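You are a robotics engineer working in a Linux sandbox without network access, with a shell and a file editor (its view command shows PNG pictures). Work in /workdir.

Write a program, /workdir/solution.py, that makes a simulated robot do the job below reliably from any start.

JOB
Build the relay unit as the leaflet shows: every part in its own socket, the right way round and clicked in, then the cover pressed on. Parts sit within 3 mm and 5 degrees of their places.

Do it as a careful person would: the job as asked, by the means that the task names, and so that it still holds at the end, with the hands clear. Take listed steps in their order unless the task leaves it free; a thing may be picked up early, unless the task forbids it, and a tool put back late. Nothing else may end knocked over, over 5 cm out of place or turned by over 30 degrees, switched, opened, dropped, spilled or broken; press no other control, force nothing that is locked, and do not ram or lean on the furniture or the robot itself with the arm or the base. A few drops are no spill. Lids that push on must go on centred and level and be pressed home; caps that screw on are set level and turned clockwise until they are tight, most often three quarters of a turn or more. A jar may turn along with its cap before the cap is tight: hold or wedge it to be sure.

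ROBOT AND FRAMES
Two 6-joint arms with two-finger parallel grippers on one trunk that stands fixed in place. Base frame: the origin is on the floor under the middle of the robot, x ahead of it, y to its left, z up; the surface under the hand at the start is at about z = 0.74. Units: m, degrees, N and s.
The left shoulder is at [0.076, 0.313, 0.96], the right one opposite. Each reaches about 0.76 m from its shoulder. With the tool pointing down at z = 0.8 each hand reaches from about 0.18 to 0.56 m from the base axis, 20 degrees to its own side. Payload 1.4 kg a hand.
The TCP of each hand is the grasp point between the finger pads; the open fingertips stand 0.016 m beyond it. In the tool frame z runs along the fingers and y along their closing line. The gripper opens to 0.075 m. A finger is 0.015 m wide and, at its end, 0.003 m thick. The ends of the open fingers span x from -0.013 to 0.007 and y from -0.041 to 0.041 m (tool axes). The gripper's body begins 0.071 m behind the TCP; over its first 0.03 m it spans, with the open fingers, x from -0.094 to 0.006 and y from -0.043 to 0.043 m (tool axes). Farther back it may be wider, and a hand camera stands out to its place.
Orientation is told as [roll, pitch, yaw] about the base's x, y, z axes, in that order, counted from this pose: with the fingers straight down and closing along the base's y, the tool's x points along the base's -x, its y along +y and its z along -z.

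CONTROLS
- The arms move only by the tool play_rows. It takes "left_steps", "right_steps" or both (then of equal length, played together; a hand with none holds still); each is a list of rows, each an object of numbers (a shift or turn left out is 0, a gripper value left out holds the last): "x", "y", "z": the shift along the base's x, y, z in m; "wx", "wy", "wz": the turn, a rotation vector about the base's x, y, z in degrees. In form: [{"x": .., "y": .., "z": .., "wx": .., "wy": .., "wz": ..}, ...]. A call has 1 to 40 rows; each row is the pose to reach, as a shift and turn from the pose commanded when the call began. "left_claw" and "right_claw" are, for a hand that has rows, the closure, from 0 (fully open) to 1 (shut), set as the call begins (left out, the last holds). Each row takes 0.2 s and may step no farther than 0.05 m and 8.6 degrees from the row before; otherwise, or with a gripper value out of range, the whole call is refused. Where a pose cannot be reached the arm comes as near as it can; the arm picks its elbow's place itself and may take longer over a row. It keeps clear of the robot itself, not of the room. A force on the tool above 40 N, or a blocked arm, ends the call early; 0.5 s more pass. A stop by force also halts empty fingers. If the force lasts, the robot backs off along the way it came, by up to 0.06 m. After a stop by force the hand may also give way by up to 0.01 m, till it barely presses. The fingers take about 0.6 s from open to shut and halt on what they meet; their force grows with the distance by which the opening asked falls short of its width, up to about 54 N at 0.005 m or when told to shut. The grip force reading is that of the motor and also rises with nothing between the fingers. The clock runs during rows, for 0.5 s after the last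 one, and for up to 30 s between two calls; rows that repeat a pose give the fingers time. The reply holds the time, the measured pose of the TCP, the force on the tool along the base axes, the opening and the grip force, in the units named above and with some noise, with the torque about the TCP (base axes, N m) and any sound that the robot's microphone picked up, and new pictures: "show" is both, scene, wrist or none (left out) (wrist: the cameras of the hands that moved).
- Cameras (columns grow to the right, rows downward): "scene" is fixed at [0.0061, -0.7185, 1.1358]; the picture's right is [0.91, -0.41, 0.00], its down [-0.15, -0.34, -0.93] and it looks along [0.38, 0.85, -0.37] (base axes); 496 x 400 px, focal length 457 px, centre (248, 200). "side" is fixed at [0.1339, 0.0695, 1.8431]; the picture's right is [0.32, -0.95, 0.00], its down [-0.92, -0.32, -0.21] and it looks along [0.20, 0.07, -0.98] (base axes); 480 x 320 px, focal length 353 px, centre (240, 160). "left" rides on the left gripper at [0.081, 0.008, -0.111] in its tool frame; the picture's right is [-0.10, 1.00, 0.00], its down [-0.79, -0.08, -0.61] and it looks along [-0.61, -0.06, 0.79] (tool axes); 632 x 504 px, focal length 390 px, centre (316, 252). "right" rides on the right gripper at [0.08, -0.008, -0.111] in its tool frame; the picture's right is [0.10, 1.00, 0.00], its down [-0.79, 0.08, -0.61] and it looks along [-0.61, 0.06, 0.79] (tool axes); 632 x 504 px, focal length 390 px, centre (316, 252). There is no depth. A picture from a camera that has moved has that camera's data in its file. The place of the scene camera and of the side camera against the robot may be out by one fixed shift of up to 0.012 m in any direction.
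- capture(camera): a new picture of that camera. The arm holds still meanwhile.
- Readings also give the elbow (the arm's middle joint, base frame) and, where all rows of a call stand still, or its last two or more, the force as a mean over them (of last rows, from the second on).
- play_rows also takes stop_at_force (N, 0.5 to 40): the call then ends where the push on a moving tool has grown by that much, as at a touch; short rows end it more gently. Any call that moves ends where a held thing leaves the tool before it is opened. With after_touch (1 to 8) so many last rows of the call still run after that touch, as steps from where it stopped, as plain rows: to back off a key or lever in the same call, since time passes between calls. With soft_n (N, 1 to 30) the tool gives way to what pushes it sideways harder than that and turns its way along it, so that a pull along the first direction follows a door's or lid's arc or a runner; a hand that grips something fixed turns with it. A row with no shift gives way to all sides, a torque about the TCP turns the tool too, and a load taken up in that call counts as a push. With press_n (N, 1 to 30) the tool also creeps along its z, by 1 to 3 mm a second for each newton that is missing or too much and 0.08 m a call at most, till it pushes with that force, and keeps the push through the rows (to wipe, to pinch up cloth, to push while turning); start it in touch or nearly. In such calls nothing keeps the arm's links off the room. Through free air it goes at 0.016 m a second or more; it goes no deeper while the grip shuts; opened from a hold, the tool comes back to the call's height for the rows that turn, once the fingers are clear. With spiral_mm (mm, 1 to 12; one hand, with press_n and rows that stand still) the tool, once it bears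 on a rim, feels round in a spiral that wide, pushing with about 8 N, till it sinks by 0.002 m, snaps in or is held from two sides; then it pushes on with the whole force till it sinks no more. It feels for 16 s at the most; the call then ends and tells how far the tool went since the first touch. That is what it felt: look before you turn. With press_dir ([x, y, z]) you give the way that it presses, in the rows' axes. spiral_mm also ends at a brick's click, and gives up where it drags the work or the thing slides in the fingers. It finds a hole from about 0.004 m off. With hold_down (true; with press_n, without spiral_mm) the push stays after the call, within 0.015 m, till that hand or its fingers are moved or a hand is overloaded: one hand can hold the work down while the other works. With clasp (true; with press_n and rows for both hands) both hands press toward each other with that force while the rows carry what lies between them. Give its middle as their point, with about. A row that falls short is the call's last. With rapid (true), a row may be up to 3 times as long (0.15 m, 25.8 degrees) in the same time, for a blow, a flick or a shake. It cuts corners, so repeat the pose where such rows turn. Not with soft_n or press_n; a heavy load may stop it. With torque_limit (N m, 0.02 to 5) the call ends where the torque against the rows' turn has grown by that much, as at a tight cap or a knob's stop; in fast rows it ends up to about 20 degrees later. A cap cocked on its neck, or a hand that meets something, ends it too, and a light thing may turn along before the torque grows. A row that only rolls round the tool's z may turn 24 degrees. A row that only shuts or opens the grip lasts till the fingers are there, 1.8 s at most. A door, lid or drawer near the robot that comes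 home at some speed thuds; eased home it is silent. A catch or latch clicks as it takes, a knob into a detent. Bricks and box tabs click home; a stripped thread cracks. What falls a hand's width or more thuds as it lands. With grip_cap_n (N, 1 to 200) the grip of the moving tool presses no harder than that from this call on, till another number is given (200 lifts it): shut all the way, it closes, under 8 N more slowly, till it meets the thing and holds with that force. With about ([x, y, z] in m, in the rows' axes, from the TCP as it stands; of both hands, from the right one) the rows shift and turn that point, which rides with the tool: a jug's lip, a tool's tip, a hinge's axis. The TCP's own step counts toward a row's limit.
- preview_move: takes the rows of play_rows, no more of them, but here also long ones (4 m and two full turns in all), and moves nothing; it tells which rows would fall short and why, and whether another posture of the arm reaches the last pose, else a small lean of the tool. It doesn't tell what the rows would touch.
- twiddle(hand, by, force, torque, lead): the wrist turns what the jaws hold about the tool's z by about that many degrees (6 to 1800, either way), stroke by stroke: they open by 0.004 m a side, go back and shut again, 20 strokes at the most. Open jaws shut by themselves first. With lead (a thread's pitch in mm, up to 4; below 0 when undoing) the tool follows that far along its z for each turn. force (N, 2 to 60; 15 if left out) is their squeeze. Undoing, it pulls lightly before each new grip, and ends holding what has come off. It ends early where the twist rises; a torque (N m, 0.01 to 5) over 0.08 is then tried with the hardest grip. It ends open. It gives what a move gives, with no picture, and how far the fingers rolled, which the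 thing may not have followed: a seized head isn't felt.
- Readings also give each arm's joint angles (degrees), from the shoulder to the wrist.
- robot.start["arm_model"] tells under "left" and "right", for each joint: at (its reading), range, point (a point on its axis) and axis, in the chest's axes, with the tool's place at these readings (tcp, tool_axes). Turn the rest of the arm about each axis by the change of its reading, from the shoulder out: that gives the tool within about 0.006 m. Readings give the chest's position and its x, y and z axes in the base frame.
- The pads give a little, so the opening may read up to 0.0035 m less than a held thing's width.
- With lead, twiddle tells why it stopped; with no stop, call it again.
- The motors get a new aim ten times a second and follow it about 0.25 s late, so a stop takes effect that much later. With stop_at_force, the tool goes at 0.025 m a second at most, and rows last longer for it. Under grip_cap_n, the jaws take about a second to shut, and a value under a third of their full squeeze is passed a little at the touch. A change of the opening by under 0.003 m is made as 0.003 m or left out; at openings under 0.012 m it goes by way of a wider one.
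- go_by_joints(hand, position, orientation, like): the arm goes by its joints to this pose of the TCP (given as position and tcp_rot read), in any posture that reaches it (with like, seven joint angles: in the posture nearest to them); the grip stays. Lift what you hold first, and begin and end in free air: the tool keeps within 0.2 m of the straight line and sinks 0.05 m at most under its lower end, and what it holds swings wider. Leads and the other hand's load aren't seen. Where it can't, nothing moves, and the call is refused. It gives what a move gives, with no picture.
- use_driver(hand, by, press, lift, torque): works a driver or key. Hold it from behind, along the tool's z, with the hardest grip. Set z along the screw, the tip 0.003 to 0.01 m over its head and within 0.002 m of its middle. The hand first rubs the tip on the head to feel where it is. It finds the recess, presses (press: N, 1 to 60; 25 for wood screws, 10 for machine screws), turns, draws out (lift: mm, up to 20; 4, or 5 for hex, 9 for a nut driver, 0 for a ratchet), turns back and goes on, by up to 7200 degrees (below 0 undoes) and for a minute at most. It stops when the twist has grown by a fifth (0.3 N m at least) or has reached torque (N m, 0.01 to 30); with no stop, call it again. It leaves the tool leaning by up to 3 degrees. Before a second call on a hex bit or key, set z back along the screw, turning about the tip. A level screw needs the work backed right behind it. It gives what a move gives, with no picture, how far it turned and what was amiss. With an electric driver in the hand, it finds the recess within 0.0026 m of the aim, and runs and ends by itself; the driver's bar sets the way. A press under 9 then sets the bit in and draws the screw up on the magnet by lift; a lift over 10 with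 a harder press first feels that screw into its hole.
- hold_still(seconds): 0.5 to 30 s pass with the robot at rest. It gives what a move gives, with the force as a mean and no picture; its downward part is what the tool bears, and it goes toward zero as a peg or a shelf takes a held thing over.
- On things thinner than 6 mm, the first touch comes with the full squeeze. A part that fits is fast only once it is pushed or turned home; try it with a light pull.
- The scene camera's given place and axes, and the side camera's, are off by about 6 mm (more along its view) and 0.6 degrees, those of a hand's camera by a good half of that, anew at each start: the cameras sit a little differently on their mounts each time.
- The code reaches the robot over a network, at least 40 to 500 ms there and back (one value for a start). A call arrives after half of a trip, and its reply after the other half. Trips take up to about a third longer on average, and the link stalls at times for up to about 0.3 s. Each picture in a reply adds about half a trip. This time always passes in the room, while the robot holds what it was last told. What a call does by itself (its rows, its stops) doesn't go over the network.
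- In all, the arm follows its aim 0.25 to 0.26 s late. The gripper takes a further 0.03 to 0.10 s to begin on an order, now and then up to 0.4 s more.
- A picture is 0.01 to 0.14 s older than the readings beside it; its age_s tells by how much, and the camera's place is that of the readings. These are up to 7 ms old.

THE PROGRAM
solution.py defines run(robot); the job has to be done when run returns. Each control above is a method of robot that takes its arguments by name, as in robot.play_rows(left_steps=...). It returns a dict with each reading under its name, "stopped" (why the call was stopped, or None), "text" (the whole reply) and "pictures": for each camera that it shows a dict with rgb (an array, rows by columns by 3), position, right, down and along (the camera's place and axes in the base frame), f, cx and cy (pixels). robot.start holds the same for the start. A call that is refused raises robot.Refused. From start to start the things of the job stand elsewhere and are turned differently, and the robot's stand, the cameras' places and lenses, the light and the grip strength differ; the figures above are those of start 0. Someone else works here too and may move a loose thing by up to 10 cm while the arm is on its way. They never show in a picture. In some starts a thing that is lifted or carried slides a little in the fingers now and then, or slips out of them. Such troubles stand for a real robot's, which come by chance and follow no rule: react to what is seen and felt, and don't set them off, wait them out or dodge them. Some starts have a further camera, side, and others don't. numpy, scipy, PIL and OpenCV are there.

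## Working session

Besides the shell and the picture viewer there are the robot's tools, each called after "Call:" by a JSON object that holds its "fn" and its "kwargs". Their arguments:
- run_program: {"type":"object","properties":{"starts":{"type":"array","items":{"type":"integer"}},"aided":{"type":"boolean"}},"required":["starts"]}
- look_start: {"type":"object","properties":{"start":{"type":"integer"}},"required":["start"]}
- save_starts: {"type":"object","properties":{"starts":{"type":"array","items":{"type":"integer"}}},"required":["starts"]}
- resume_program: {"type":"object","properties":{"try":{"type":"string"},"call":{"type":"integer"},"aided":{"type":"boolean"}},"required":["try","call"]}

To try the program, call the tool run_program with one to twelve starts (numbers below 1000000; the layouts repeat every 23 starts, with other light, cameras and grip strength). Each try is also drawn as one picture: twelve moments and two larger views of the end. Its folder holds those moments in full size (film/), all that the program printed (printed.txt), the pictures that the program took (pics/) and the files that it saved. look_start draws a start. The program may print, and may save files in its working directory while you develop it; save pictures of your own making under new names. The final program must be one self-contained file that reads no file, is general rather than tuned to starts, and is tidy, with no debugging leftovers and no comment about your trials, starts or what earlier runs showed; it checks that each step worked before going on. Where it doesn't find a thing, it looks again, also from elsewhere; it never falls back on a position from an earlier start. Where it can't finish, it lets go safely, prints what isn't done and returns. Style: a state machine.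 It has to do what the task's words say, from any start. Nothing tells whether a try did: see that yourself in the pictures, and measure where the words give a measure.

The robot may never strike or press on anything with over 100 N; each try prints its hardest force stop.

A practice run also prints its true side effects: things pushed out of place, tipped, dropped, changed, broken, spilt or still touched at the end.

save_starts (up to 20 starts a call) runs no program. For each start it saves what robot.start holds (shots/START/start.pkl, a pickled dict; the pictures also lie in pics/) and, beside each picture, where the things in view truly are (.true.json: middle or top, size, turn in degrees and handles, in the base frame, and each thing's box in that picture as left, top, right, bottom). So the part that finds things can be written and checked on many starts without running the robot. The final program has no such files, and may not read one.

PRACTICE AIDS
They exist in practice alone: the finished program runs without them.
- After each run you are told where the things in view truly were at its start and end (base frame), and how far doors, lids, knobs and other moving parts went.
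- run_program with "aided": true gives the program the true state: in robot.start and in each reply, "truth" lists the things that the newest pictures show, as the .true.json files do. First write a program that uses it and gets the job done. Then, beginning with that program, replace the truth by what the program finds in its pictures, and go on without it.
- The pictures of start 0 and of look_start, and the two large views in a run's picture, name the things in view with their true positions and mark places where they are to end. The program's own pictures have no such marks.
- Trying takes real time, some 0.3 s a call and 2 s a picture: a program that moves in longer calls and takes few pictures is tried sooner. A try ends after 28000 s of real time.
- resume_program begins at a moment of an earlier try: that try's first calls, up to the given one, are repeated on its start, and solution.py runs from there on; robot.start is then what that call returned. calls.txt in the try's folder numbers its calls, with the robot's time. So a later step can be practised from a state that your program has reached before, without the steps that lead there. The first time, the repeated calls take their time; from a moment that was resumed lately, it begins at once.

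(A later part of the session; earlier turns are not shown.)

```bash
cd /workdir && ls && wc -l src/*.py && cat src/a_base.py src/b_shape.py src/c_models.py
```

```text
dev
pics
runs
shots
solution.py
src
start0
tools
view
  108 src/a_base.py
  151 src/b_shape.py
  230 src/c_models.py
  267 src/d_fit.py
  150 src/e_arm.py
  132 src/f_bench.py
  179 src/g_parts.py
  250 src/h_scene.py
 1467 total
import functools
import itertools
import math

import cv2
import numpy as np
from numpy.lib.stride_tricks import sliding_window_view

cv2.setNumThreads(1)

# ----------------------------------------------------------------------------- frames (mm, degrees)

TABLE = 740.0
UP = np.array([0.0, 0.0, 1.0])
SIDE = {"left": 1, "right": -1}
OTHER = {"left": "right", "right": "left"}


def unit(v):
    v = np.asarray(v, float)
    return v / (np.linalg.norm(v, axis=-1, keepdims=True) + 1e-12)


def turn(vector):
    """Rotation matrix of a rotation vector in radians."""
    return cv2.Rodrigues(np.asarray(vector, float))[0]


def turn_of(rot):
    """Rotation vector, in radians, of a rotation matrix."""
    skew = 0.5 * np.array([rot[2, 1] - rot[1, 2], rot[0, 2] - rot[2, 0], rot[1, 0] - rot[0, 1]])
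    sine, cosine = np.linalg.norm(skew), 0.5 * (rot[0, 0] + rot[1, 1] + rot[2, 2] - 1)
    if cosine < -0.99:
        return cv2.Rodrigues(np.ascontiguousarray(rot[:3, :3]))[0].ravel()
    return skew * (math.atan2(sine, cosine) / sine if sine > 1e-9 else 1.0)


def frame(rot=None, at=None):
    pose = np.eye(4)
    if rot is not None:
        pose[:3, :3] = rot
    if at is not None:
        pose[:3, 3] = at
    return pose


def shift(x=0.0, y=0.0, z=0.0):
    return frame(None, (x, y, z))


def spin(axis, degrees):
    """Pose that turns about the x, y or z axis (0, 1, 2)."""
    c, s = math.cos(math.radians(degrees)), math.sin(math.radians(degrees))
    i, j = (axis + 1) % 3, (axis + 2) % 3
    pose = np.eye(4)
    pose[i, i], pose[i, j], pose[j, i], pose[j, j] = c, -s, s, c
    return pose


def inverse(pose):
    return frame(pose[:3, :3].T, -pose[:3, :3].T @ pose[:3, 3])


def carry(pose, points):
    return np.asarray(points, float) @ pose[:3, :3].T + pose[:3, 3]


def nudge(pose, step):
    """The pose after a small step (shift, turn in radians) along and about its own axes."""
    return pose @ frame(turn(step[3:]), step[:3])


def step_to(pose, goal):
    """The step that nudges pose to goal."""
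    rest = inverse(pose) @ goal
    return np.r_[rest[:3, 3], turn_of(rest)]


def apart(pose, goal):
    """Distance and angle between two poses."""
    step = step_to(pose, goal)
    return np.linalg.norm(step[:3]), math.degrees(np.linalg.norm(step[3:]))


def blend(pose, goal, share):
    return nudge(pose, step_to(pose, goal) * share)


def step_map(pose):
    """Matrix that turns a step of the frame A into the same motion as a step of A @ pose."""
    back, (x, y, z) = pose[:3, :3].T, pose[:3, 3]
    out = np.zeros((6, 6))
    out[:3, :3] = out[3:, 3:] = back
    out[:3, 3:] = -back @ np.array([[0, -z, y], [z, 0, -x], [-y, x, 0]])
    return out


def stiffness(mm, degrees):
    """Information matrix of a pose known to these standard deviations (numbers or triples)."""
    return np.diag(1 / np.r_[np.broadcast_to(mm, 3), np.radians(np.broadcast_to(degrees, 3))] ** 2)


def heading(pose):
    return math.degrees(math.atan2(pose[1, 0], pose[0, 0]))


def slant(pose):
    return math.degrees(math.acos(np.clip(pose[2, 2], -1, 1)))
from a_base import *

# ----------------------------------------------------------------------------- shapes


def rect(width, depth, x=0.0, y=0.0, cut=0.0):
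    """Outline of a rectangle; cut takes off its +x +y corner."""
    a, b = width / 2, depth / 2
    corner = [(a, b - cut), (a - cut, b)] if cut else [(a, b)]
    return np.array([(-a, -b), (a, -b)] + corner + [(-a, b)]) + (x, y)


def disc(radius, x=0.0, y=0.0, phase=0.5):
    angles = (np.arange(8) + phase) * math.pi / 4
    return np.c_[x + radius * np.cos(angles), y + radius * np.sin(angles)]


def grow(outline, by):
    """A convex outline with every side moved outward."""
    sides = unit(np.roll(outline, -1, 0) - outline)
    out = np.c_[sides[:, 1], -sides[:, 0]]
    before = np.roll(out, 1, 0)
    return outline + by * (out + before) / (1 + (out * before).sum(1, keepdims=True))


class Shape:
    """Flat convex faces with a paint each."""

    def __init__(self):
        self.polygons, self.paints = [], []

    def face(self, points, paint):
        points = np.asarray(points, float)
        self.polygons.append(points[np.minimum(np.arange(8), len(points) - 1)])
        self.paints.append(paint)

    def patch(self, outline, z, paint, place=np.eye(4)):
        """A printed mark: a face that lies just above the plane z."""
        self.face(carry(place, np.c_[outline, np.full(len(outline), z + 0.03)]), paint)

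    def loft(self, levels, paint, caps=True, place=np.eye(4)):
        """Join outlines, each given with its height, by side faces."""
        rings = [carry(place, np.c_[outline, np.full(len(outline), z)]) for outline, z in levels]
        for low, high in zip(rings, rings[1:]):
            for i in range(len(low)):
                self.face([low[i - 1], low[i], high[i], high[i - 1]], paint)
        if caps:
            self.face(rings[0][::-1], paint)
            self.face(rings[-1], paint)

    def prism(self, outline, low, high, paint, place=np.eye(4)):
        self.loft([(outline, low), (outline, high)], paint, place=place)

    def block(self, width, depth, low, high, bevel, paint):
        """A box with bevelled edges."""
        def ring(a, b, cut):
            half = np.array([(cut - a, -b), (a - cut, -b), (a, cut - b), (a, b - cut)])
            return np.r_[half, -half]

        inner, outer = ring(width / 2 - bevel, depth / 2 - bevel, 0.02), ring(width / 2, depth / 2, bevel)
        self.loft([(inner, low), (outer, low + bevel), (outer, high - bevel), (inner, high)], paint)

    def socket(self, bore, low, high, wall, lead, paint):
        """A wall round a hole whose mouth is widened by lead."""
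        outer = grow(bore, wall)
        self.loft([(outer, low), (outer, high), (grow(bore, lead), high), (bore, high - lead), (bore, low)],
                  paint, caps=False)

    def add(self, other, place=np.eye(4)):
        self.polygons += [carry(place, polygon) for polygon in other.polygons]
        self.paints += other.paints
        return self

    def done(self, shaded=True):
        """Get ready for drawing; without shaded, faces of one paint all look alike."""
        self.corners = np.array(self.polygons)
        after = np.roll(self.corners, -1, 1)
        self.normals = unit(np.cross(self.corners, after).sum(1))
        keys = [(paint, *np.round(normal * 4 * shaded).astype(int)) for paint, normal in zip(self.paints, self.normals)]
        names = list(dict.fromkeys(keys))
        self.group = np.array([names.index(key) for key in keys])
        self.group_paint = [name[0] for name in names]
        self.group_normal = self.normals[[keys.index(name) for name in names]]
        real = np.linalg.norm(after - self.corners, axis=2) > 1e-6
        self.edge_face = np.nonzero(real)[0]
        self.edge_from, self.edge_to = self.corners[real], after[real]
        middles = np.round((self.edge_from + self.edge_to) * 10).astype(int)
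        self.edge_name = np.unique(middles, axis=0, return_inverse=True)[1].ravel()
        self.points = np.unique(np.round(self.edge_from, 2), axis=0)
        self.low, self.high = self.points.min(0), self.points.max(0)
        self.middle = (self.low + self.high) / 2
        return self


class Solid:
    """A convex body for collision checks, given by the four corners of its foot and the four of its top."""

    SIDES = np.array([(0, 3, 2, 1), (4, 5, 6, 7), (0, 1, 5, 4), (1, 2, 6, 5), (2, 3, 7, 6), (3, 0, 4, 7)])

    def __init__(self, corners):
        self.corners = corners
        sides = corners[self.SIDES]
        self.normals = unit(np.cross(sides[:, 2] - sides[:, 0], sides[:, 3] - sides[:, 1]))
        self.offsets = (sides * self.normals[:, None]).sum(2).max(1)
        self.low, self.high = corners.min(0), corners.max(0)

    def at(self, pose):
        return Solid(carry(pose, self.corners))

    def distance(self, points):
        """A lower bound of the distance of points from the body; inside it is below 0."""
        return (self.normals @ points.T - self.offsets[:, None]).max(0)

    def skin(self, spacing):
        """Points on its surface."""
        counts = [math.ceil(max(np.linalg.norm(self.corners[a] - self.corners[b]) for a, b in pairs) / spacing) + 1
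                  for pairs in (((0, 1), (4, 5)), ((0, 3), (4, 7)), ((0, 4), (2, 6)))]
        grid = np.array(list(itertools.product(*(np.linspace(0, 1, count) for count in counts))))
        u, v, w = grid[((grid == 0) | (grid == 1)).any(1)].T
        ring = np.c_[(1 - u) * (1 - v), u * (1 - v), u * v, (1 - u) * v]
        return np.c_[ring * (1 - w)[:, None], ring * w[:, None]] @ self.corners


def taper(foot, low, top, high):
    return Solid(np.r_[np.c_[foot, np.full(4, low)], np.c_[top, np.full(4, high)]])


def box(width, depth, low, high, x=0.0, y=0.0):
    return taper(rect(width, depth, x, y), low, rect(width, depth, x, y), high)


def fence(outer, inner, low, high):
    """Four walls between two rectangles, each given by its width and depth."""
    (a, b), (c, d) = outer, inner
    return ([box((a - c) / 2, b, low, high, side * (a + c) / 4) for side in (-1, 1)]
            + [box(a, (b - d) / 2, low, high, 0, side * (b + d) / 4) for side in (-1, 1)])


def clearance(points, slack, solids, far=15.0):
    """For each set of points: how far the nearest, less its slack, stays from the solids (far at the most)."""
    count, size = points.shape[:2]
    flat, slack = points.reshape(-1, 3), np.broadcast_to(slack, (count, size)).ravel()
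    least = np.full(count, far)
    lows, highs = np.ascontiguousarray(flat.T - (slack + far)), np.ascontiguousarray(flat.T + (slack + far))
    low, high = lows.min(1, initial=1e9), highs.max(1, initial=-1e9)
    for solid in solids:
        if (solid.low < high).all() and (solid.high > low).all():
            near = np.nonzero((lows[0] < solid.high[0]) & (highs[0] > solid.low[0]) & (lows[2] < solid.high[2]))[0]
            near = near[(lows[1, near] < solid.high[1]) & (highs[1, near] > solid.low[1])]
            np.minimum.at(least, near // size, solid.distance(flat[near]) - slack[near])
    return least
from b_shape import *

# ----------------------------------------------------------------------------- the things of the job

PAINT = {
    "black": (45, 45, 48), "finger": (62, 62, 64), "floor": (130, 130, 138), "post": (135, 135, 143),
    "wall": (92, 92, 102), "frame": (62, 62, 68), "plate": (185, 185, 185), "screw": (105, 105, 108),
    "key": (205, 190, 70), "tray": (80, 80, 95), "pocket": (70, 70, 82), "pcb": (55, 125, 75), "navy": (65, 80, 160),
    "white": (225, 225, 228), "metal": (175, 180, 185), "fin": (190, 192, 195), "shade": (75, 78, 82),
    "green": (75, 175, 100), "blue": (65, 125, 210), "orange": (215, 130, 55), "red": (205, 60, 60),
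    "yellow": (215, 195, 65), "gold": (205, 185, 120), "paper": (225, 225, 222),
}
COLUMNS = (-72.0, -41.0, 41.0, 72.0)
FUSE_COLOURS = ("red", "yellow", "blue", "green")
RELAY_COLOURS = ("orange", "blue", "blue", "orange")

# Cross-sections of a finger from its tip back: z, front x, back x, inner y, outer y (tool frame, y from the pad).
FINGER = np.array([
    (16.0, 6.5, -3.8, 0.0, 0.6), (14.5, 7.5, -5.5, 0.0, 1.7), (7.9, 7.9, -11.5, 0.0, 2.7), (-2.1, 7.9, -19.9, 0.0, 4.5),
    (-12.1, 7.9, -27.5, 0.0, 6.1), (-24.1, 8.2, -38.5, 1.0, 10.7), (-36.1, 8.2, -49.5, 1.4, 15.8),
    (-48.1, 8.2, -66.8, 1.8, 20.9), (-56.1, 9.0, -85.8, 2.2, 22.7), (-62.1, 8.4, -91.7, 1.5, 22.8)])
OPEN = 75.0


@functools.lru_cache(maxsize=64)
def fingers_shape(opening):
    shape = Shape()
    for side in (-1, 1):
        shape.loft([(rect(front - back, outer - inner, (front + back) / 2, side * (opening + inner + outer) / 2), z)
                    for z, front, back, inner, outer in FINGER[::-1]], "finger")
    return shape.done(shaded=False)


def palm_shape():
    shape = Shape()
    shape.prism(rect(102, 130, -41), -93, -59, "finger")
    return shape.done(shaded=False)


def nest_shape():
    """The housing in its nest; the origin is under its middle, and its key is at +x +y."""
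    shape, plate = Shape(), rect(239.8, 169.9)
    shape.loft([(grow(plate, -1.9), 0), (plate, 1.9), (plate, 8.1), (grow(plate, -1.9), 10)], "plate")
    for x, y in itertools.product((-112.1, 112.1), (-77.1, 77.1)):
        shape.prism(disc(4.2, x, y), 10, 11.2, "screw")
    frame_out, gap, wall, bore = rect(208.8, 138.7), rect(196.6, 126.5), rect(192.0, 122.1), rect(184.5, 114.5)
    shape.loft([(frame_out, 10), (frame_out, 18.9), (gap, 18.9), (gap, 10)], "frame", caps=False)
    shape.patch(gap, 10, "black")
    shape.loft([(wall, 10), (wall, 30), (grow(bore, 1.9), 30), (bore, 27.7), (bore, 14.4)], "wall", caps=False)
    shape.patch(bore, 14.4, "floor")
    for x, y in itertools.product((-70, 0, 70), (-44, 44)):
        shape.prism(disc(5.1, x, y), 14.4, 21.1, "post")
    foot, top = (np.array([(x, y - cut), (x, y), (x - cut, y)]) for x, y, cut in ((92.2, 57.2, 13.9), (92.7, 57.7, 11.6)))
    shape.loft([(foot, 14.4), (foot, 27.2), (top, 30.05)], "key")
    return shape.done()


def board_shape():
    """The board; the origin is in the middle of the sheet's top face, and its cut corner is at +x +y."""
    shape = Shape()
    shape.prism(rect(184, 114, cut=14.7), -1.9, 0, "pcb")
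    black = [(rect(29.4, 5.4, 0, 32), 6.2, 1.8, 0.6), (rect(17.4, 5.4, -4, 46), 6.2, 1.8, 0.6)]
    for x, colour in zip(COLUMNS, FUSE_COLOURS):
        black += [(rect(14.2, 30, x, 0, 3.9), 8.1, 1.6, 0.5), (rect(15.5, 2.4, x, 39), 7.1, 2.0, 0.8)]
        shape.patch(rect(18.4, 4.8, x, 30.2), 0, colour)
        shape.socket(rect(16.1, 9, x, -41, 2.8), 0, 7.05, 2.0, 1.0, "green")
    for bore, high, wall, lead in black:
        shape.socket(bore, 0, high, wall, lead, "black")
        shape.patch(bore, 0, "frame")
    shape.block(27.9, 23.9, -1.3, 23.9, 1.3, "navy")
    shape.patch(rect(18.4, 14.4), 23.9, "white")
    for x in (-11.5, 11.5):
        shape.socket(disc(2.4, x, -41), 0, 5.3, 2.4, 0.7, "white")
        shape.patch(disc(2.4, x, -41), 0, "metal")
    shape.prism(rect(10, 11.8, 0, -41), 0, 5, "black")
    return shape.done()


def tray_shape(width, pockets=(), ribs=()):
    shape = Shape()
    shape.block(width, 130.4, 0, 8, 1.7, "tray")
    for bore in pockets:
        shape.socket(bore, 8, 11.5, 2, 0.5, "pocket")
    for x in ribs:
        shape.prism(rect(10, 110, x), 8, 16, "pocket")
    return shape.done()


def cover_shape():
    """The two dark grip strips, which are all that shows clearly of the cover; the origin is under its middle."""
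    shape = Shape()
    shape.prism(rect(100, 0.5, 0, -22.6), 35.8, 44.3, "frame")
    shape.prism(rect(100, 0.5, 0, 22.6), 35.8, 44.3, "finger")
    return shape.done(shaded=False)


# A small part has its origin under the middle of its plug, and the board's axes when it is in its socket.
def relay_shape(colour):
    shape = Shape()
    shape.prism(rect(12.35, 28.35, cut=3.6), 0, 8.3, "black")
    shape.block(13, 29, 7.3, 30.4, 1.0, colour)
    shape.prism(rect(8.75, 6.85, 0, -9), 30.4, 31.75, "white")
    shape.patch(rect(4.8, 8.8, 0, 3), 30.4, "black")
    for side, y in itertools.product((-1, 1), (-8.95, 1.0, 7.95)):
        shape.patch(rect(6.3, 3.4, -side * 3.55, y), 6.18, "metal", spin(1, 90 * side))
    return shape.done()


def fuse_shape(colour):
    shape = Shape()
    shape.prism(rect(17.9, 3.9), 6.6, 17.2, colour)
    shape.prism(rect(19, 4.5), 17.2, 19, colour)
    for x in (-4.72, 4.72):
        shape.prism(rect(5.25, 0.4, x), 0, 6.6, "metal")
    return shape.done()


def block_shape():
    shape = Shape()
    shape.prism(rect(15.25, 8.15, 0, 1.05, 2.5), 0, 6.4, "green")
    shape.block(16, 14, 6.4, 19, 0.55, "green")
    for x in (-5.1, 0, 5.1):
        shape.patch(disc(2.25, x, 2.65), 19, "metal")
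        shape.patch(disc(0.9, x, 2.65), 19.03, "black")
        shape.patch(rect(4.4, 3.5, x, -4.55), 19, "white")
        shape.patch(rect(3.85, 5.2, x, 11.5), 7, "black", spin(0, 90))
    return shape.done()


def sink_shape():
    shape = Shape()
    shape.prism(rect(32, 20), 4.2, 7.2, "fin")
    for x in (-11.65, 11.65):
        shape.prism(disc(2.25, x), 0, 4.2, "fin")
    for i in range(-4, 5):
        shape.prism(rect(1.55, 20, 3.84 * i), 7.2, 20.1, "fin")
        shape.paints[-6] = "shade" if i > -4 else "fin"
        if i < 4:
            shape.paints[-4] = "shade"
            shape.patch(rect(2.3, 20, 3.84 * i + 1.92), 7.2, "shade")
    return shape.done()


def radio_shape():
    shape = Shape()
    shape.prism(rect(27.8, 3.9, 0, -7), 0, 5, "black")
    shape.prism(rect(15.85, 3.9, -4, 7), 0, 5, "black")
    shape.prism(rect(36, 22), 5, 6.9, "red")
    shape.prism(rect(24.5, 19.3, -3.8), 6.9, 14.4, "metal")
    for y in range(-8, 9, 4):
        shape.patch(rect(6.3, 1.7, 13.55, y), 6.9, "gold")
    return shape.done()


class Kind:
    """A sort of thing: what it looks like, the room it takes, and the (axis, box) pairs across which it can be held."""

    def __init__(self, name, shape, solids, grips=(), colour=None, symmetric=False):
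        self.name, self.shape, self.solids, self.grips, self.colour = name, shape, solids, grips, colour
        self.twins = [np.eye(4), spin(2, 180)][:1 + symmetric]
        self.radius = np.linalg.norm(shape.high - shape.low) / 2
        self.small = self.radius < 30
        self.skin = np.concatenate([solid.skin(6 if self.small else 14) for solid in solids])


def tray_kind(name, width, pockets=(), ribs=()):
    solids = [box(width, 130.4, 0, 8)] + [box(10, 110, 8, 16, x) for x in ribs]
    solids += [box(*np.ptp(bore, axis=0) + 4, 8, 11.5, *(bore.min(0) + bore.max(0)) / 2) for bore in pockets]
    return Kind(name, tray_shape(width, pockets, ribs), solids)


def relay_kind(colour):
    whole, body = box(13, 29, 0, 31.5), box(13, 29, 7.3, 30.4)
    return Kind(colour + " relay", relay_shape(colour), [whole], [(0, body), (1, body)], colour)


def fuse_kind(colour):
    body = box(19, 4.5, 6.6, 19)
    return Kind(colour + " fuse", fuse_shape(colour), [body, box(14.7, 0.8, 0, 6.6)], [(0, body), (1, body)], colour, True)


def block_kind():
    body = box(16, 14, 6.4, 19)
    return Kind("terminal block", block_shape(), [body, box(15.25, 8.15, 0, 6.4, 0, 1.05)], [(0, body), (1, body)], "green")


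def sink_kind():
    body = box(32, 20, 4, 20)
    return Kind("heat sink", sink_shape(), [body, box(27.2, 4.2, 0, 4)], [(0, body), (1, body)], "fin", True)


def radio_kind():
    can, sheet, pins = box(24.5, 19.3, 6.9, 14.4, -3.8), box(36, 22, 5, 6.9), box(27.8, 17.9, 0, 5)
    grips = [(0, can), (1, can), (0, sheet), (1, sheet), (1, box(15.85, 17.9, 0, 5, -4))]
    return Kind("radio module", radio_shape(), [can, sheet, pins], grips, "red")


def board_kind():
    handle = box(27.9, 23.9, 0, 23.9)
    solids = [box(184, 114, -1.9, 0), handle, box(33, 12, 0, 5.3, 0, -41), box(33, 23, 0, 6.2, 0, 39)]
    for x in COLUMNS:
        solids += [box(17.4, 33.2, 0, 8.1, x), box(19.5, 6.4, 0, 7.1, x, 39), box(20.1, 13, 0, 7.1, x, -41)]
    return Kind("board", board_shape(), solids, [(0, handle), (1, handle)])


PALM = palm_shape()
NEST = Kind("nest", nest_shape(), [box(239.8, 169.9, 0, 10), box(208.8, 138.7, 10, 19)]
            + fence((192, 122.1), (184.5, 114.5), 19, 30))
TRAY_COLUMNS = (-72, -24, 24, 72)
LEFT_TRAY = tray_kind("left tray", 210.4, [rect(14.2, 30, x, -28, 3.9) for x in TRAY_COLUMNS] + [
    rect(29.4, 5.4, -45, 29), rect(17.4, 5.4, -49, 43), disc(2.4, 33.5, 36), disc(2.4, 56.5, 36)])
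RIGHT_TRAY = tray_kind("right tray", 210.4, [rect(15.5, 2.4, x, -31) for x in TRAY_COLUMNS]
                       + [rect(16.1, 9, x, 30, 2.8) for x in TRAY_COLUMNS])
REST = tray_kind("rest", 200.4, ribs=(-62, 62))
RELAYS = {colour: relay_kind(colour) for colour in ("orange", "blue")}
FUSES = {colour: fuse_kind(colour) for colour in FUSE_COLOURS}
BLOCK, SINK, RADIO, BOARD = block_kind(), sink_kind(), radio_kind(), board_kind()
COVER = Kind("cover", cover_shape(), [box(198, 128, 0, 28), box(191, 45.6, 28, 46)], [(1, box(100, 45.6, 30, 46))],
             symmetric=True)
SMALL_KINDS = [*RELAYS.values(), *FUSES.values(), BLOCK, SINK, RADIO]


def leaflet_kind():
    foot, top = rect(424, 200, 0, 100), rect(424, 47, 0, 176.5)
    shape = Shape()
    shape.loft([(foot, 0), (top, 272)], "paper")
    return Kind("leaflet", shape.done(), [taper(foot, 0, top, 272)])


LEAFLET = leaflet_kind()
```

```bash
cd /workdir && cat src/d_fit.py src/e_arm.py
```

```text
from c_models import *

# ----------------------------------------------------------------------------- pictures and pose fitting


class View:
    """A picture with its camera's pose, and the things that stand in the way as (shape, pose) in the camera's frame."""

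    def __init__(self, picture, pose):
        self.rgb = picture["rgb"]
        self.smooth = cv2.GaussianBlur(self.rgb.astype(np.float32), (0, 0), 0.6)
        self.focal = picture["f"]
        self.centre = np.array([picture["cx"], picture["cy"]]) - 0.5
        self.size = np.array(self.rgb.shape[1::-1])
        self.pose = pose
        self.blockers = []
        self.gain = np.ones(3)
        self.smaller = {}

    def shrunk(self, times):
        """The same view with so many times fewer rows and columns."""
        if times == 1:
            return self
        if times not in self.smaller:
            width, height = self.size // times
            rgb = cv2.resize(self.rgb[:height * times, :width * times], (width, height), interpolation=cv2.INTER_AREA)
            cx, cy = (self.centre + 0.5) / times
            self.smaller[times] = View({"rgb": rgb, "f": self.focal / times, "cx": cx, "cy": cy}, None)
        small = self.smaller[times]
        small.pose, small.blockers, small.gain = self.pose, self.blockers, self.gain
        return small

    def flatten(self, local):
        return local[..., :2] / np.maximum(local[..., 2:], 1.0) * self.focal + self.centre

    def project(self, points):
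        return self.flatten(carry(inverse(self.pose), points))

    def rays(self, pixels):
        flat = (np.asarray(pixels, float) - self.centre) / self.focal
        return np.concatenate([flat, np.ones(flat.shape[:-1] + (1,))], -1) @ self.pose[:3, :3].T

    def ground(self, pixels, height):
        """Where the rays of these pixels meet a level plane."""
        rays = self.rays(pixels)
        return self.pose[:3, 3] + rays * (height - self.pose[2, 3]) / np.minimum(rays[..., 2:], -1e-3)

    def free(self):
        """Mask of the pixels that no blocker covers."""
        small = self.shrunk(4)
        mask = cv2.erode((small.draw(self.blockers, (0, 0, *small.size), 1) < 0).astype(np.uint8), None)
        return cv2.resize(mask, self.size.tolist(), interpolation=cv2.INTER_NEAREST)

    def window(self, shape, local, margin):
        """Left, top, right and bottom of the part of the picture round a shape, or None."""
        points = carry(local, shape.points)
        pixels = self.flatten(points[points[:, 2] > 20])
        if len(pixels) == 0:
            return None
        low = np.maximum(np.floor(pixels.min(0) - margin), 0).astype(int)
        high = np.minimum(np.ceil(pixels.max(0) + margin), self.size).astype(int)
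        return (*low, *high) if (high - low > 8).all() else None

    def draw(self, things, window, fine):
        """Number of the nearest face at each of fine x fine points a pixel (-1: none), for (shape, pose) pairs."""
        left, top, right, bottom = window
        width, height = (right - left) * fine, (bottom - top) * fine
        faces, nearness = np.full((height, width), -1, np.int16), np.zeros((height, width), np.float32)
        columns, rows = np.arange(width, dtype=np.float32), np.arange(height, dtype=np.float32)
        middle, focal = (self.centre - (left, top) + 0.5) * fine - 0.5, self.focal * fine
        first = 0
        for shape, local in things:
            corners, normals = carry(local, shape.corners), shape.normals @ local[:3, :3].T
            offsets = (corners[:, 0] * normals).sum(1)
            flat = corners[..., :2] / np.maximum(corners[..., 2:], 1.0) * focal + middle
            low = np.maximum(np.ceil(flat.min(1)), 0).astype(int)
            high = np.minimum(np.floor(flat.max(1)) + 1, (width, height)).astype(int)
            shown = np.nonzero((offsets < -1e-6) & (corners[..., 2].min(1) > 10) & (high > low).all(1))[0]
            flat, planes = flat[shown], normals[shown] / offsets[shown, None] / (focal, focal, 1)
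            planes[:, 2] -= planes[:, :2] @ middle
            sides = np.roll(flat, -1, 1) - flat
            slopes = sides[..., 0] / np.where(np.abs(sides[..., 1]) < 1e-6, 1, sides[..., 1])
            starts = flat[..., 0] - slopes * flat[..., 1]
            lefts = np.where(sides[..., 1] > 1e-6, starts, -1e12)
            rights = np.where(sides[..., 1] < -1e-6, starts, 1e12)
            for k, (i, (x0, y0), (x1, y1), (a, b, c)) in enumerate(
                    zip(shown.tolist(), low[shown].tolist(), high[shown].tolist(), planes.tolist())):
                x, y = columns[x0:x1], rows[y0:y1, None]
                run = y * slopes[k]
                near = a * x + (b * y + c)
                seen = (x >= (run + lefts[k]).max(1, keepdims=True).astype(np.float32))
                seen &= x <= (run + rights[k]).min(1, keepdims=True).astype(np.float32)
                seen &= near > nearness[y0:y1, x0:x1]
                np.copyto(nearness[y0:y1, x0:x1], near, where=seen)
                np.copyto(faces[y0:y1, x0:x1], first + i, where=seen)
            first += len(shape.corners)
        return faces


def sample(image, x, y):
    return cv2.remap(image, x.astype(np.float32), y.astype(np.float32), cv2.INTER_LINEAR,
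                     borderMode=cv2.BORDER_REPLICATE)


class Sketch:
    """A shape drawn into a view, and how well the picture's edges match its edges at each small offset."""

    HALF = 4
    TAPER = np.exp(-0.5 * (np.arange(-HALF, HALF + 1) / 3.0) ** 2).astype(np.float32)
    NOISE = 150.0
    FLOOR = 0.04

    def __init__(self, view, shape, pose, reach, learn, extras=()):
        self.view, self.shape, self.count = view, shape, 0
        back = inverse(view.pose)
        self.local = back @ pose
        self.window = view.window(shape, self.local, reach + 6)
        if self.window is None:
            return
        left, top, right, bottom = self.window
        self.fine = 3 if (right - left) * (bottom - top) < 30000 else 2 if reach < 5 else 1
        self.things = [(shape, self.local)] + [(other, back @ place) for other, place in extras] + view.blockers
        self.faces = view.draw(self.things, self.window, self.fine)
        self.real = view.smooth[top:bottom, left:right]
        self.colour_in(learn)
        self.find_edges(reach)
        if self.count:
            self.match(reach)

    def colour_in(self, learn):
        """Colour each group of faces: by its paint or, with learn, as the picture shows it."""
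        firsts = np.cumsum([0] + [len(shape.group_paint) for shape, _ in self.things])
        total, self.own = firsts[-1], firsts[1]
        self.group = np.concatenate([shape.group + first for (shape, _), first in zip(self.things, firsts)] + [[total]])
        self.paints = np.array([PAINT[paint] for shape, _ in self.things for paint in shape.group_paint], float)
        rise = np.concatenate([shape.group_normal @ (self.view.pose @ local)[2, :3] for shape, local in self.things])
        palette = self.paints * self.view.gain * (0.66 + 0.34 * np.clip(rise, -0.3, 1))[:, None]
        self.labels = labels = self.group[self.faces[self.fine // 2::self.fine, self.fine // 2::self.fine]].astype(np.int16)
        self.pure = cv2.erode(labels, None) == cv2.dilate(labels, None)
        if learn:
            weights, flat = np.where(self.pure, 1.0, 0.05).ravel(), labels.ravel()
            sums = np.stack([np.bincount(flat, weights * self.real[..., c].ravel(), total + 1) for c in range(3)], 1)
            palette = (sums[:-1] + 0.1 * palette) / (np.bincount(flat, weights, total + 1)[:-1, None] + 0.1)
        self.palette = palette
        table = np.zeros((total + 1, 4), np.uint8)
        table[:-1] = np.c_[np.clip(palette, 0, 255), np.full(total, 255)]
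        drawn = table[self.group].view(np.uint32)[:, 0][self.faces].view(np.uint8).reshape(*self.faces.shape, 4)
        drawn = cv2.resize(drawn, self.real.shape[1::-1], interpolation=cv2.INTER_AREA)
        self.drawn = cv2.GaussianBlur(drawn.astype(np.float32), (0, 0), 0.8)

    def find_edges(self, reach):
        """Pick points along the shape's visible edges."""
        shape, view = self.shape, self.view
        start, end = carry(self.local, shape.edge_from), carry(self.local, shape.edge_to)
        facing = ((shape.normals[shape.edge_face] @ self.local[:3, :3].T) * start).sum(1) < 0
        along = view.flatten(end) - view.flatten(start)
        lengths = np.linalg.norm(along, axis=1) * (facing & (start[:, 2] > 10) & (end[:, 2] > 10))
        self.spacing = float(np.clip(lengths.sum() / 2500, 2.5, 9))
        counts = np.clip((lengths / self.spacing).astype(int), lengths > 3, 150)
        edge = np.repeat(np.arange(len(counts)), counts)
        index = np.arange(len(edge)) - np.repeat(np.cumsum(counts) - counts, counts)
        share = ((index + 1) / (counts[edge] + 1))[:, None]
        pixels = view.flatten(start[edge] + share * (end - start)[edge])
        normals = unit(along[edge])[:, ::-1] * (-1, 1)
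        keep = ((pixels > 4) & (pixels < view.size - 5)).all(1)

        def face_at(offset):
            x, y = ((pixels + offset * normals - self.window[:2] + 0.5) * self.fine).astype(int).T
            return self.faces[np.clip(y, 0, self.faces.shape[0] - 1), np.clip(x, 0, self.faces.shape[1] - 1)]

        gap = 0.15 + 0.7 / self.fine
        inner, outer = face_at(-gap), face_at(gap)
        keep &= (inner == shape.edge_face[edge]) & (self.group[inner] != self.group[outer])
        blocker = len(self.group) - 1 - sum(len(other.corners) for other, _ in view.blockers)
        keep &= face_at(-2.5) < blocker
        kept = np.nonzero(keep)[0]
        twins = shape.edge_name[edge] * 400 + np.where(
            (shape.edge_to - shape.edge_from)[edge] @ (1, 0.37, 0.11) > 0, index, counts[edge] - 1 - index)
        kept = kept[np.unique(twins[kept], return_index=True)[1]]
        self.edge, self.share, self.count = edge[kept], share[kept], len(kept)
        self.pixels, self.normals = pixels[kept], normals[kept]
        self.points = shape.edge_from[self.edge] + self.share * (shape.edge_to - shape.edge_from)[self.edge]

    def match(self, reach):
        """Compare the drawn and the real colour steps across each edge point, at offsets of half a pixel."""
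        half, wide = self.HALF, int(2 * reach)
        self.offsets = np.arange(-wide, wide + 1) * 0.5

        def across(image, origin, steps, lateral):
            spots = (self.pixels - origin + lateral * self.normals[:, ::-1] * (1, -1))[:, None]
            spots = spots + self.normals[:, None] * (np.arange(-steps, steps + 1) * 0.5)[:, None]
            return sample(image, spots[..., 0], spots[..., 1])

        real = sum(across(self.view.smooth, 0, wide + half + 1, side) for side in (-0.7, 0.7)) / 2
        drawn = across(self.drawn, self.window[:2], half + 1, 0)
        open_ends = 255.1 - drawn[:, [0, -1], 3]
        lean = (open_ends[:, 1] / open_ends.sum(1))[:, None, None]
        ground = (1 - lean) * real[:, :2 * wide + 1] + lean * real[:, -2 * wide - 1:]
        real_step, drawn_step = real[:, 2:] - real[:, :-2], drawn[:, 2:] - drawn[:, :-2]
        colour, cover = drawn_step[..., :3], drawn_step[..., 3] / 255
        windows = sliding_window_view(real_step, 2 * half + 1, axis=1)
        common = np.einsum("ndct,ntc->nd", windows, colour * self.TAPER[:, None])
        common -= (np.einsum("ndct,nt->ndc", windows, cover * self.TAPER) * ground).sum(2)
        real_power = sliding_window_view((real_step ** 2).sum(2), 2 * half + 1, axis=1) @ self.TAPER
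        drawn_power = ((colour ** 2).sum(2) @ self.TAPER)[:, None] + (cover ** 2 @ self.TAPER)[:, None] * (ground ** 2).sum(2)
        drawn_power -= 2 * np.einsum("ndc,nc->nd", ground, np.einsum("ntc,nt->nc", colour, cover * self.TAPER))
        drawn_power = np.maximum(drawn_power, 0)
        balance = (4 * real_power * drawn_power / ((real_power + drawn_power) ** 2 + 1)) ** 0.15
        agreement = balance * common / np.sqrt((real_power + self.NOISE) * (drawn_power + self.NOISE))
        self.likeness = np.exp(6 * (agreement - 1))
        self.strength = drawn_power[:, wide] / (drawn_power[:, wide] + 4 * self.NOISE)

    def slopes(self, pose):
        """Offsets of the edge points at another pose, and their derivatives by a step of that pose."""
        local = inverse(self.view.pose) @ pose
        points = carry(local, self.points)
        offsets = ((self.view.flatten(points) - self.pixels) * self.normals).sum(1)
        pull = np.c_[self.normals, -(self.normals * points[:, :2]).sum(1) / points[:, 2]]
        pull = (pull * self.view.focal / points[:, 2:]) @ local[:3, :3]
        return offsets, np.c_[pull, np.cross(self.points, pull)]

    def pulls(self, offsets, spread):
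        """For each edge point: how far off the matching edge lies, and how surely there is one."""
        gaps = self.offsets - offsets[:, None]
        near = np.exp(-0.5 * (gaps / spread) ** 2)
        weights = self.likeness * near
        mass = weights.sum(1) + 1e-12
        return (weights * gaps).sum(1) / mass, mass / (mass + self.FLOOR * 5 * spread)


class Fit:
    """A fitted pose; info is its information matrix, quality the share of the expected edges that was found."""

    def __init__(self, pose, info, quality, sketches):
        self.pose, self.info, self.quality, self.sketches = pose, info, quality, sketches
        self.count = sum(sketch.count for sketch in sketches)


def fit_pose(shape, pose, views, reaches=(6, 3, 2), prior=None, trust=None, extras=(), blind=1):
    """Pose at which the shape's edges lie on the views' edges.

    Each reach is one pass that looks so many pixels across the edges; the first blind passes use the paints' own
    colours. prior is the pose expected beforehand, trust its information matrix.
    """
    prior = pose if prior is None else prior
    trust = stiffness(30, 20) if trust is None else trust
    info, quality, sketches = np.zeros((6, 6)), 0.0, []
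    for number, reach in enumerate(reaches):
        times = math.ceil(reach / 6)
        reach /= times
        sketches = [Sketch(view.shrunk(times), shape, pose, reach, number >= blind, extras) for view in views]
        sketches = [sketch for sketch in sketches if sketch.count >= 8]
        if not sketches:
            return Fit(pose, np.zeros((6, 6)), 0.0, [])
        for spread in np.geomspace(reach * 0.6, max(0.6, reach * 0.15), 9):
            info, push, found, wanted = np.zeros((6, 6)), np.zeros(6), 0.0, 1e-9
            for sketch in sketches:
                offsets, slopes = sketch.slopes(pose)
                gaps, sure = sketch.pulls(offsets, spread)
                weights = sure ** 2 / (0.3 + spread ** 2)
                info += (slopes.T * weights) @ slopes
                push += slopes.T @ (weights * gaps) * (1 + 0.25 / spread ** 2)
                found += sure @ sketch.strength
                wanted += sketch.strength.sum()
            pose = nudge(pose, np.linalg.solve(info + trust, push + trust @ step_to(pose, prior)))
            quality = found / wanted
    return Fit(pose, info, quality, sketches)
from d_fit import *

# ----------------------------------------------------------------------------- the arms

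LOW_LIMIT = np.array([-148.0, -88.0, 2.0, -88.0, -88.0, -118.0])
HIGH_LIMIT = np.array([148.0, 118.0, 175.0, 88.0, 88.0, 118.0])
JOINT_AXES = ((2, 1), (1, 1), (1, 1), (1, 1), (0, -1), (2, 1))
JOINT_PLACES = ((60, 300, 960), (20, 0, 0), (0, 0, 264), (-60, 0, 245), (0, 0, 74), (0, 0, 0))
TOOL_PLACE = np.array([44.0, 0.0, 166.3])
LINK_MASSES = ((1, (0, 0, 132), 1.2), (2, (-50, 0, 125), 1.0), (3, (0, 0, 60), 0.45), (4, (0, 0, 10), 0.4),
               (5, (0, 0, 70), 0.7))
STEP_UNITS = np.r_[np.ones(3), np.full(3, math.pi / 180)]


def shoulder(hand):
    return np.array(JOINT_PLACES[0], float) * (1, SIDE[hand], 1)


def spins(axis, degrees):
    """spin for an array of angles."""
    c, s = np.cos(np.radians(degrees)), np.sin(np.radians(degrees))
    i, j = (axis + 1) % 3, (axis + 2) % 3
    poses = np.tile(np.eye(4), np.shape(degrees) + (1, 1))
    poses[..., i, i], poses[..., i, j], poses[..., j, i], poses[..., j, j] = c, -s, s, c
    return poses


def links(hand, joints):
    """Poses of the six links and of the tool, for one set of joint angles or an array of them."""
    poses, pose = [], np.eye(4)
    for number, ((axis, sign), place) in enumerate(zip(JOINT_AXES, JOINT_PLACES)):
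        pose = pose @ shift(*(place if number else shoulder(hand))) @ spins(axis, sign * joints[..., number])
        poses.append(pose)
    return poses + [pose @ shift(*TOOL_PLACE)]


def joints_for(hand, poses):
    """Joint angles for tool poses; the elbow's angle is 0 where they are out of reach."""
    rot = poses[..., :3, :3]
    wrist = poses[..., :3, 3] - rot @ TOOL_PLACE - shoulder(hand)
    pan = np.degrees(np.arctan2(wrist[..., 1], wrist[..., 0]))
    local = spins(2, -pan)[..., :3, :3] @ rot
    sway = np.degrees(np.arcsin(np.clip(local[..., 1, 2], -1, 1)))
    pitch = (np.degrees(np.arctan2(local[..., 0, 2], local[..., 2, 2])) + 45) % 360 - 45
    rest = (spins(0, sway) @ spins(1, -pitch))[..., :3, :3] @ local
    roll = np.degrees(np.arctan2(rest[..., 1, 0], rest[..., 0, 0]))
    out = np.hypot(wrist[..., 0], wrist[..., 1]) - 20 - 74 * np.sin(np.radians(pitch))
    up = wrist[..., 2] - 74 * np.cos(np.radians(pitch))
    upper, fore = 264.0, math.hypot(60, 245)
    cosine = (out ** 2 + up ** 2 - upper ** 2 - fore ** 2) / (2 * upper * fore)
    bend = np.arccos(np.clip(cosine, -1, 1))
    lift = np.degrees(np.arctan2(out, up) - np.arctan2(fore * np.sin(bend), upper + fore * np.cos(bend)))
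    elbow = np.degrees(bend + math.atan2(60, 245))
    return np.stack([pan, lift, np.where(cosine < 1, elbow, 0), pitch - lift - elbow, sway, roll], -1)


def jacobian(chain):
    """Step of the tool for one degree of each joint."""
    axes = np.array([sign * link[:3, axis] for link, (axis, sign) in zip(chain, JOINT_AXES)])
    levers = chain[-1][:3, 3] - np.array([link[:3, 3] for link in chain[:6]])
    rot = chain[-1][:3, :3]
    return np.c_[np.cross(axes, levers) @ rot, axes @ rot].T * (math.pi / 180)


def gravity_torques(chain):
    """Torque of the links' weight about each joint, in N m."""
    axes = np.array([sign * link[:3, axis] for link, (axis, sign) in zip(chain, JOINT_AXES)])
    points = np.array([link[:3, 3] for link in chain[:6]])
    torques = np.zeros(6)
    for number, place, mass in LINK_MASSES:
        levers = carry(chain[number], place) - points[:number + 1]
        torques[:number + 1] += (levers[:, 0] * axes[:number + 1, 1] - levers[:, 1] * axes[:number + 1, 0]) * mass * 0.00981
    return torques


class Calibration:
    """How the tools' true poses differ from their readings, learnt from sightings of things that stand still.

    Each arm has an offset and a give under gravity in every joint, and small errors at its foot and at its tool.
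    """

    SPREAD = np.r_[1.5, 1.0, 1.0, 2.5, 2.0, 3.0, 0.01, 0.1, 0.3, 0.5, 0.6, 0.1,
                   2.0, 2.0, 1.5, 0.4, 0.5, 0.2, 1.0, 0.5, 1.5, 0.3, 0.3, 0.3]
    USUAL_GIVE = np.array([0.0, 0.03, 0.1, 0.45, 0.5, 0.0])
    USUAL_LEAN = np.array([0.0, 0.0, 0.0, 0.0, -0.8, 0.0])
    ON_TABLE = np.array([30.0, 30.0, 1.0, 0.1, 0.1, 10.0])
    NOISE = np.linalg.inv(stiffness(0.5, 0.12))

    def __init__(self):
        self.errors = {hand: np.zeros(24) for hand in SIDE}
        self.marks, self.guesses, self.sightings = {}, {}, []

    def joint_errors(self, hand, torques):
        return self.errors[hand][:6] + (self.USUAL_GIVE + self.errors[hand][6:12]) * torques

    def foot_error(self, hand):
        foot = shift(*shoulder(hand))
        return nudge(foot, (self.USUAL_LEAN + self.errors[hand][12:18]) * STEP_UNITS) @ inverse(foot)

    def true_pose(self, hand, joints):
        tool = links(hand, joints + self.joint_errors(hand, gravity_torques(links(hand, joints))))[-1]
        return nudge(self.foot_error(hand) @ tool, self.errors[hand][18:] * STEP_UNITS)

    def reading_for(self, hand, pose):
        """The reading at which the tool truly has this pose."""
        plain = inverse(self.foot_error(hand)) @ nudge(pose, -self.errors[hand][18:] * STEP_UNITS)
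        joints = joints_for(hand, plain)
        if joints[2] == 0:
            return plain
        return links(hand, joints - self.joint_errors(hand, gravity_torques(links(hand, joints))))[-1]

    def slopes(self, hand, joints):
        """Step of the true tool by each of the arm's errors."""
        chain = links(hand, joints)
        moves = jacobian(chain)
        foot = step_map(shift(*-shoulder(hand)) @ chain[-1]) * STEP_UNITS
        return np.c_[moves, moves * gravity_torques(chain), foot, np.diag(STEP_UNITS)]

    def add_mark(self, name, pose):
        """Name a thing that stands level on the table."""
        self.marks[name] = self.guesses[name] = shift(pose[0, 3], pose[1, 3], TABLE) @ spin(2, heading(pose))

    def sight(self, name, view, fit):
        """Note where a view showed a mark."""
        weight = np.linalg.inv(4 * np.linalg.inv(fit.info + stiffness(50, 30)) + self.NOISE)
        self.sightings.append((name, view.hand, view.joints, inverse(view.tool) @ fit.pose, weight,
                               self.slopes(view.hand, view.joints)))

    def has_seen(self, name, view):
        return any(name == sighting[0] and view.joints is sighting[2] for sighting in self.sightings)

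    def solve(self, rounds=3):
        hands, names = list(SIDE), list(self.marks)
        spread = np.concatenate([self.SPREAD] * 2 + [self.ON_TABLE * STEP_UNITS] * len(names))
        for number in range(rounds):
            now = np.concatenate([self.errors[hand] for hand in hands]
                                 + [step_to(self.guesses[name], self.marks[name]) for name in names])
            normal, push = np.diag(1 / spread ** 2), -now / spread ** 2
            for name, hand, joints, seen, weight, slopes in self.sightings:
                miss = step_to(self.marks[name], self.true_pose(hand, joints) @ seen)
                rows, first, mark = np.zeros((6, len(now))), 24 * hands.index(hand), 48 + 6 * names.index(name)
                rows[:, first:first + 24], rows[:, mark:mark + 6] = step_map(seen) @ slopes, -np.eye(6)
                weight = weight / (1 + (miss @ weight @ miss) / 30 * (number > 0))
                normal += rows.T @ weight @ rows
                push -= rows.T @ weight @ miss
            change = np.linalg.solve(normal, push)
            for i, hand in enumerate(hands):
                self.errors[hand] = self.errors[hand] + change[24 * i:24 * i + 24]
            for i, name in enumerate(names):
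                self.marks[name] = nudge(self.marks[name], change[48 + 6 * i:54 + 6 * i])
```

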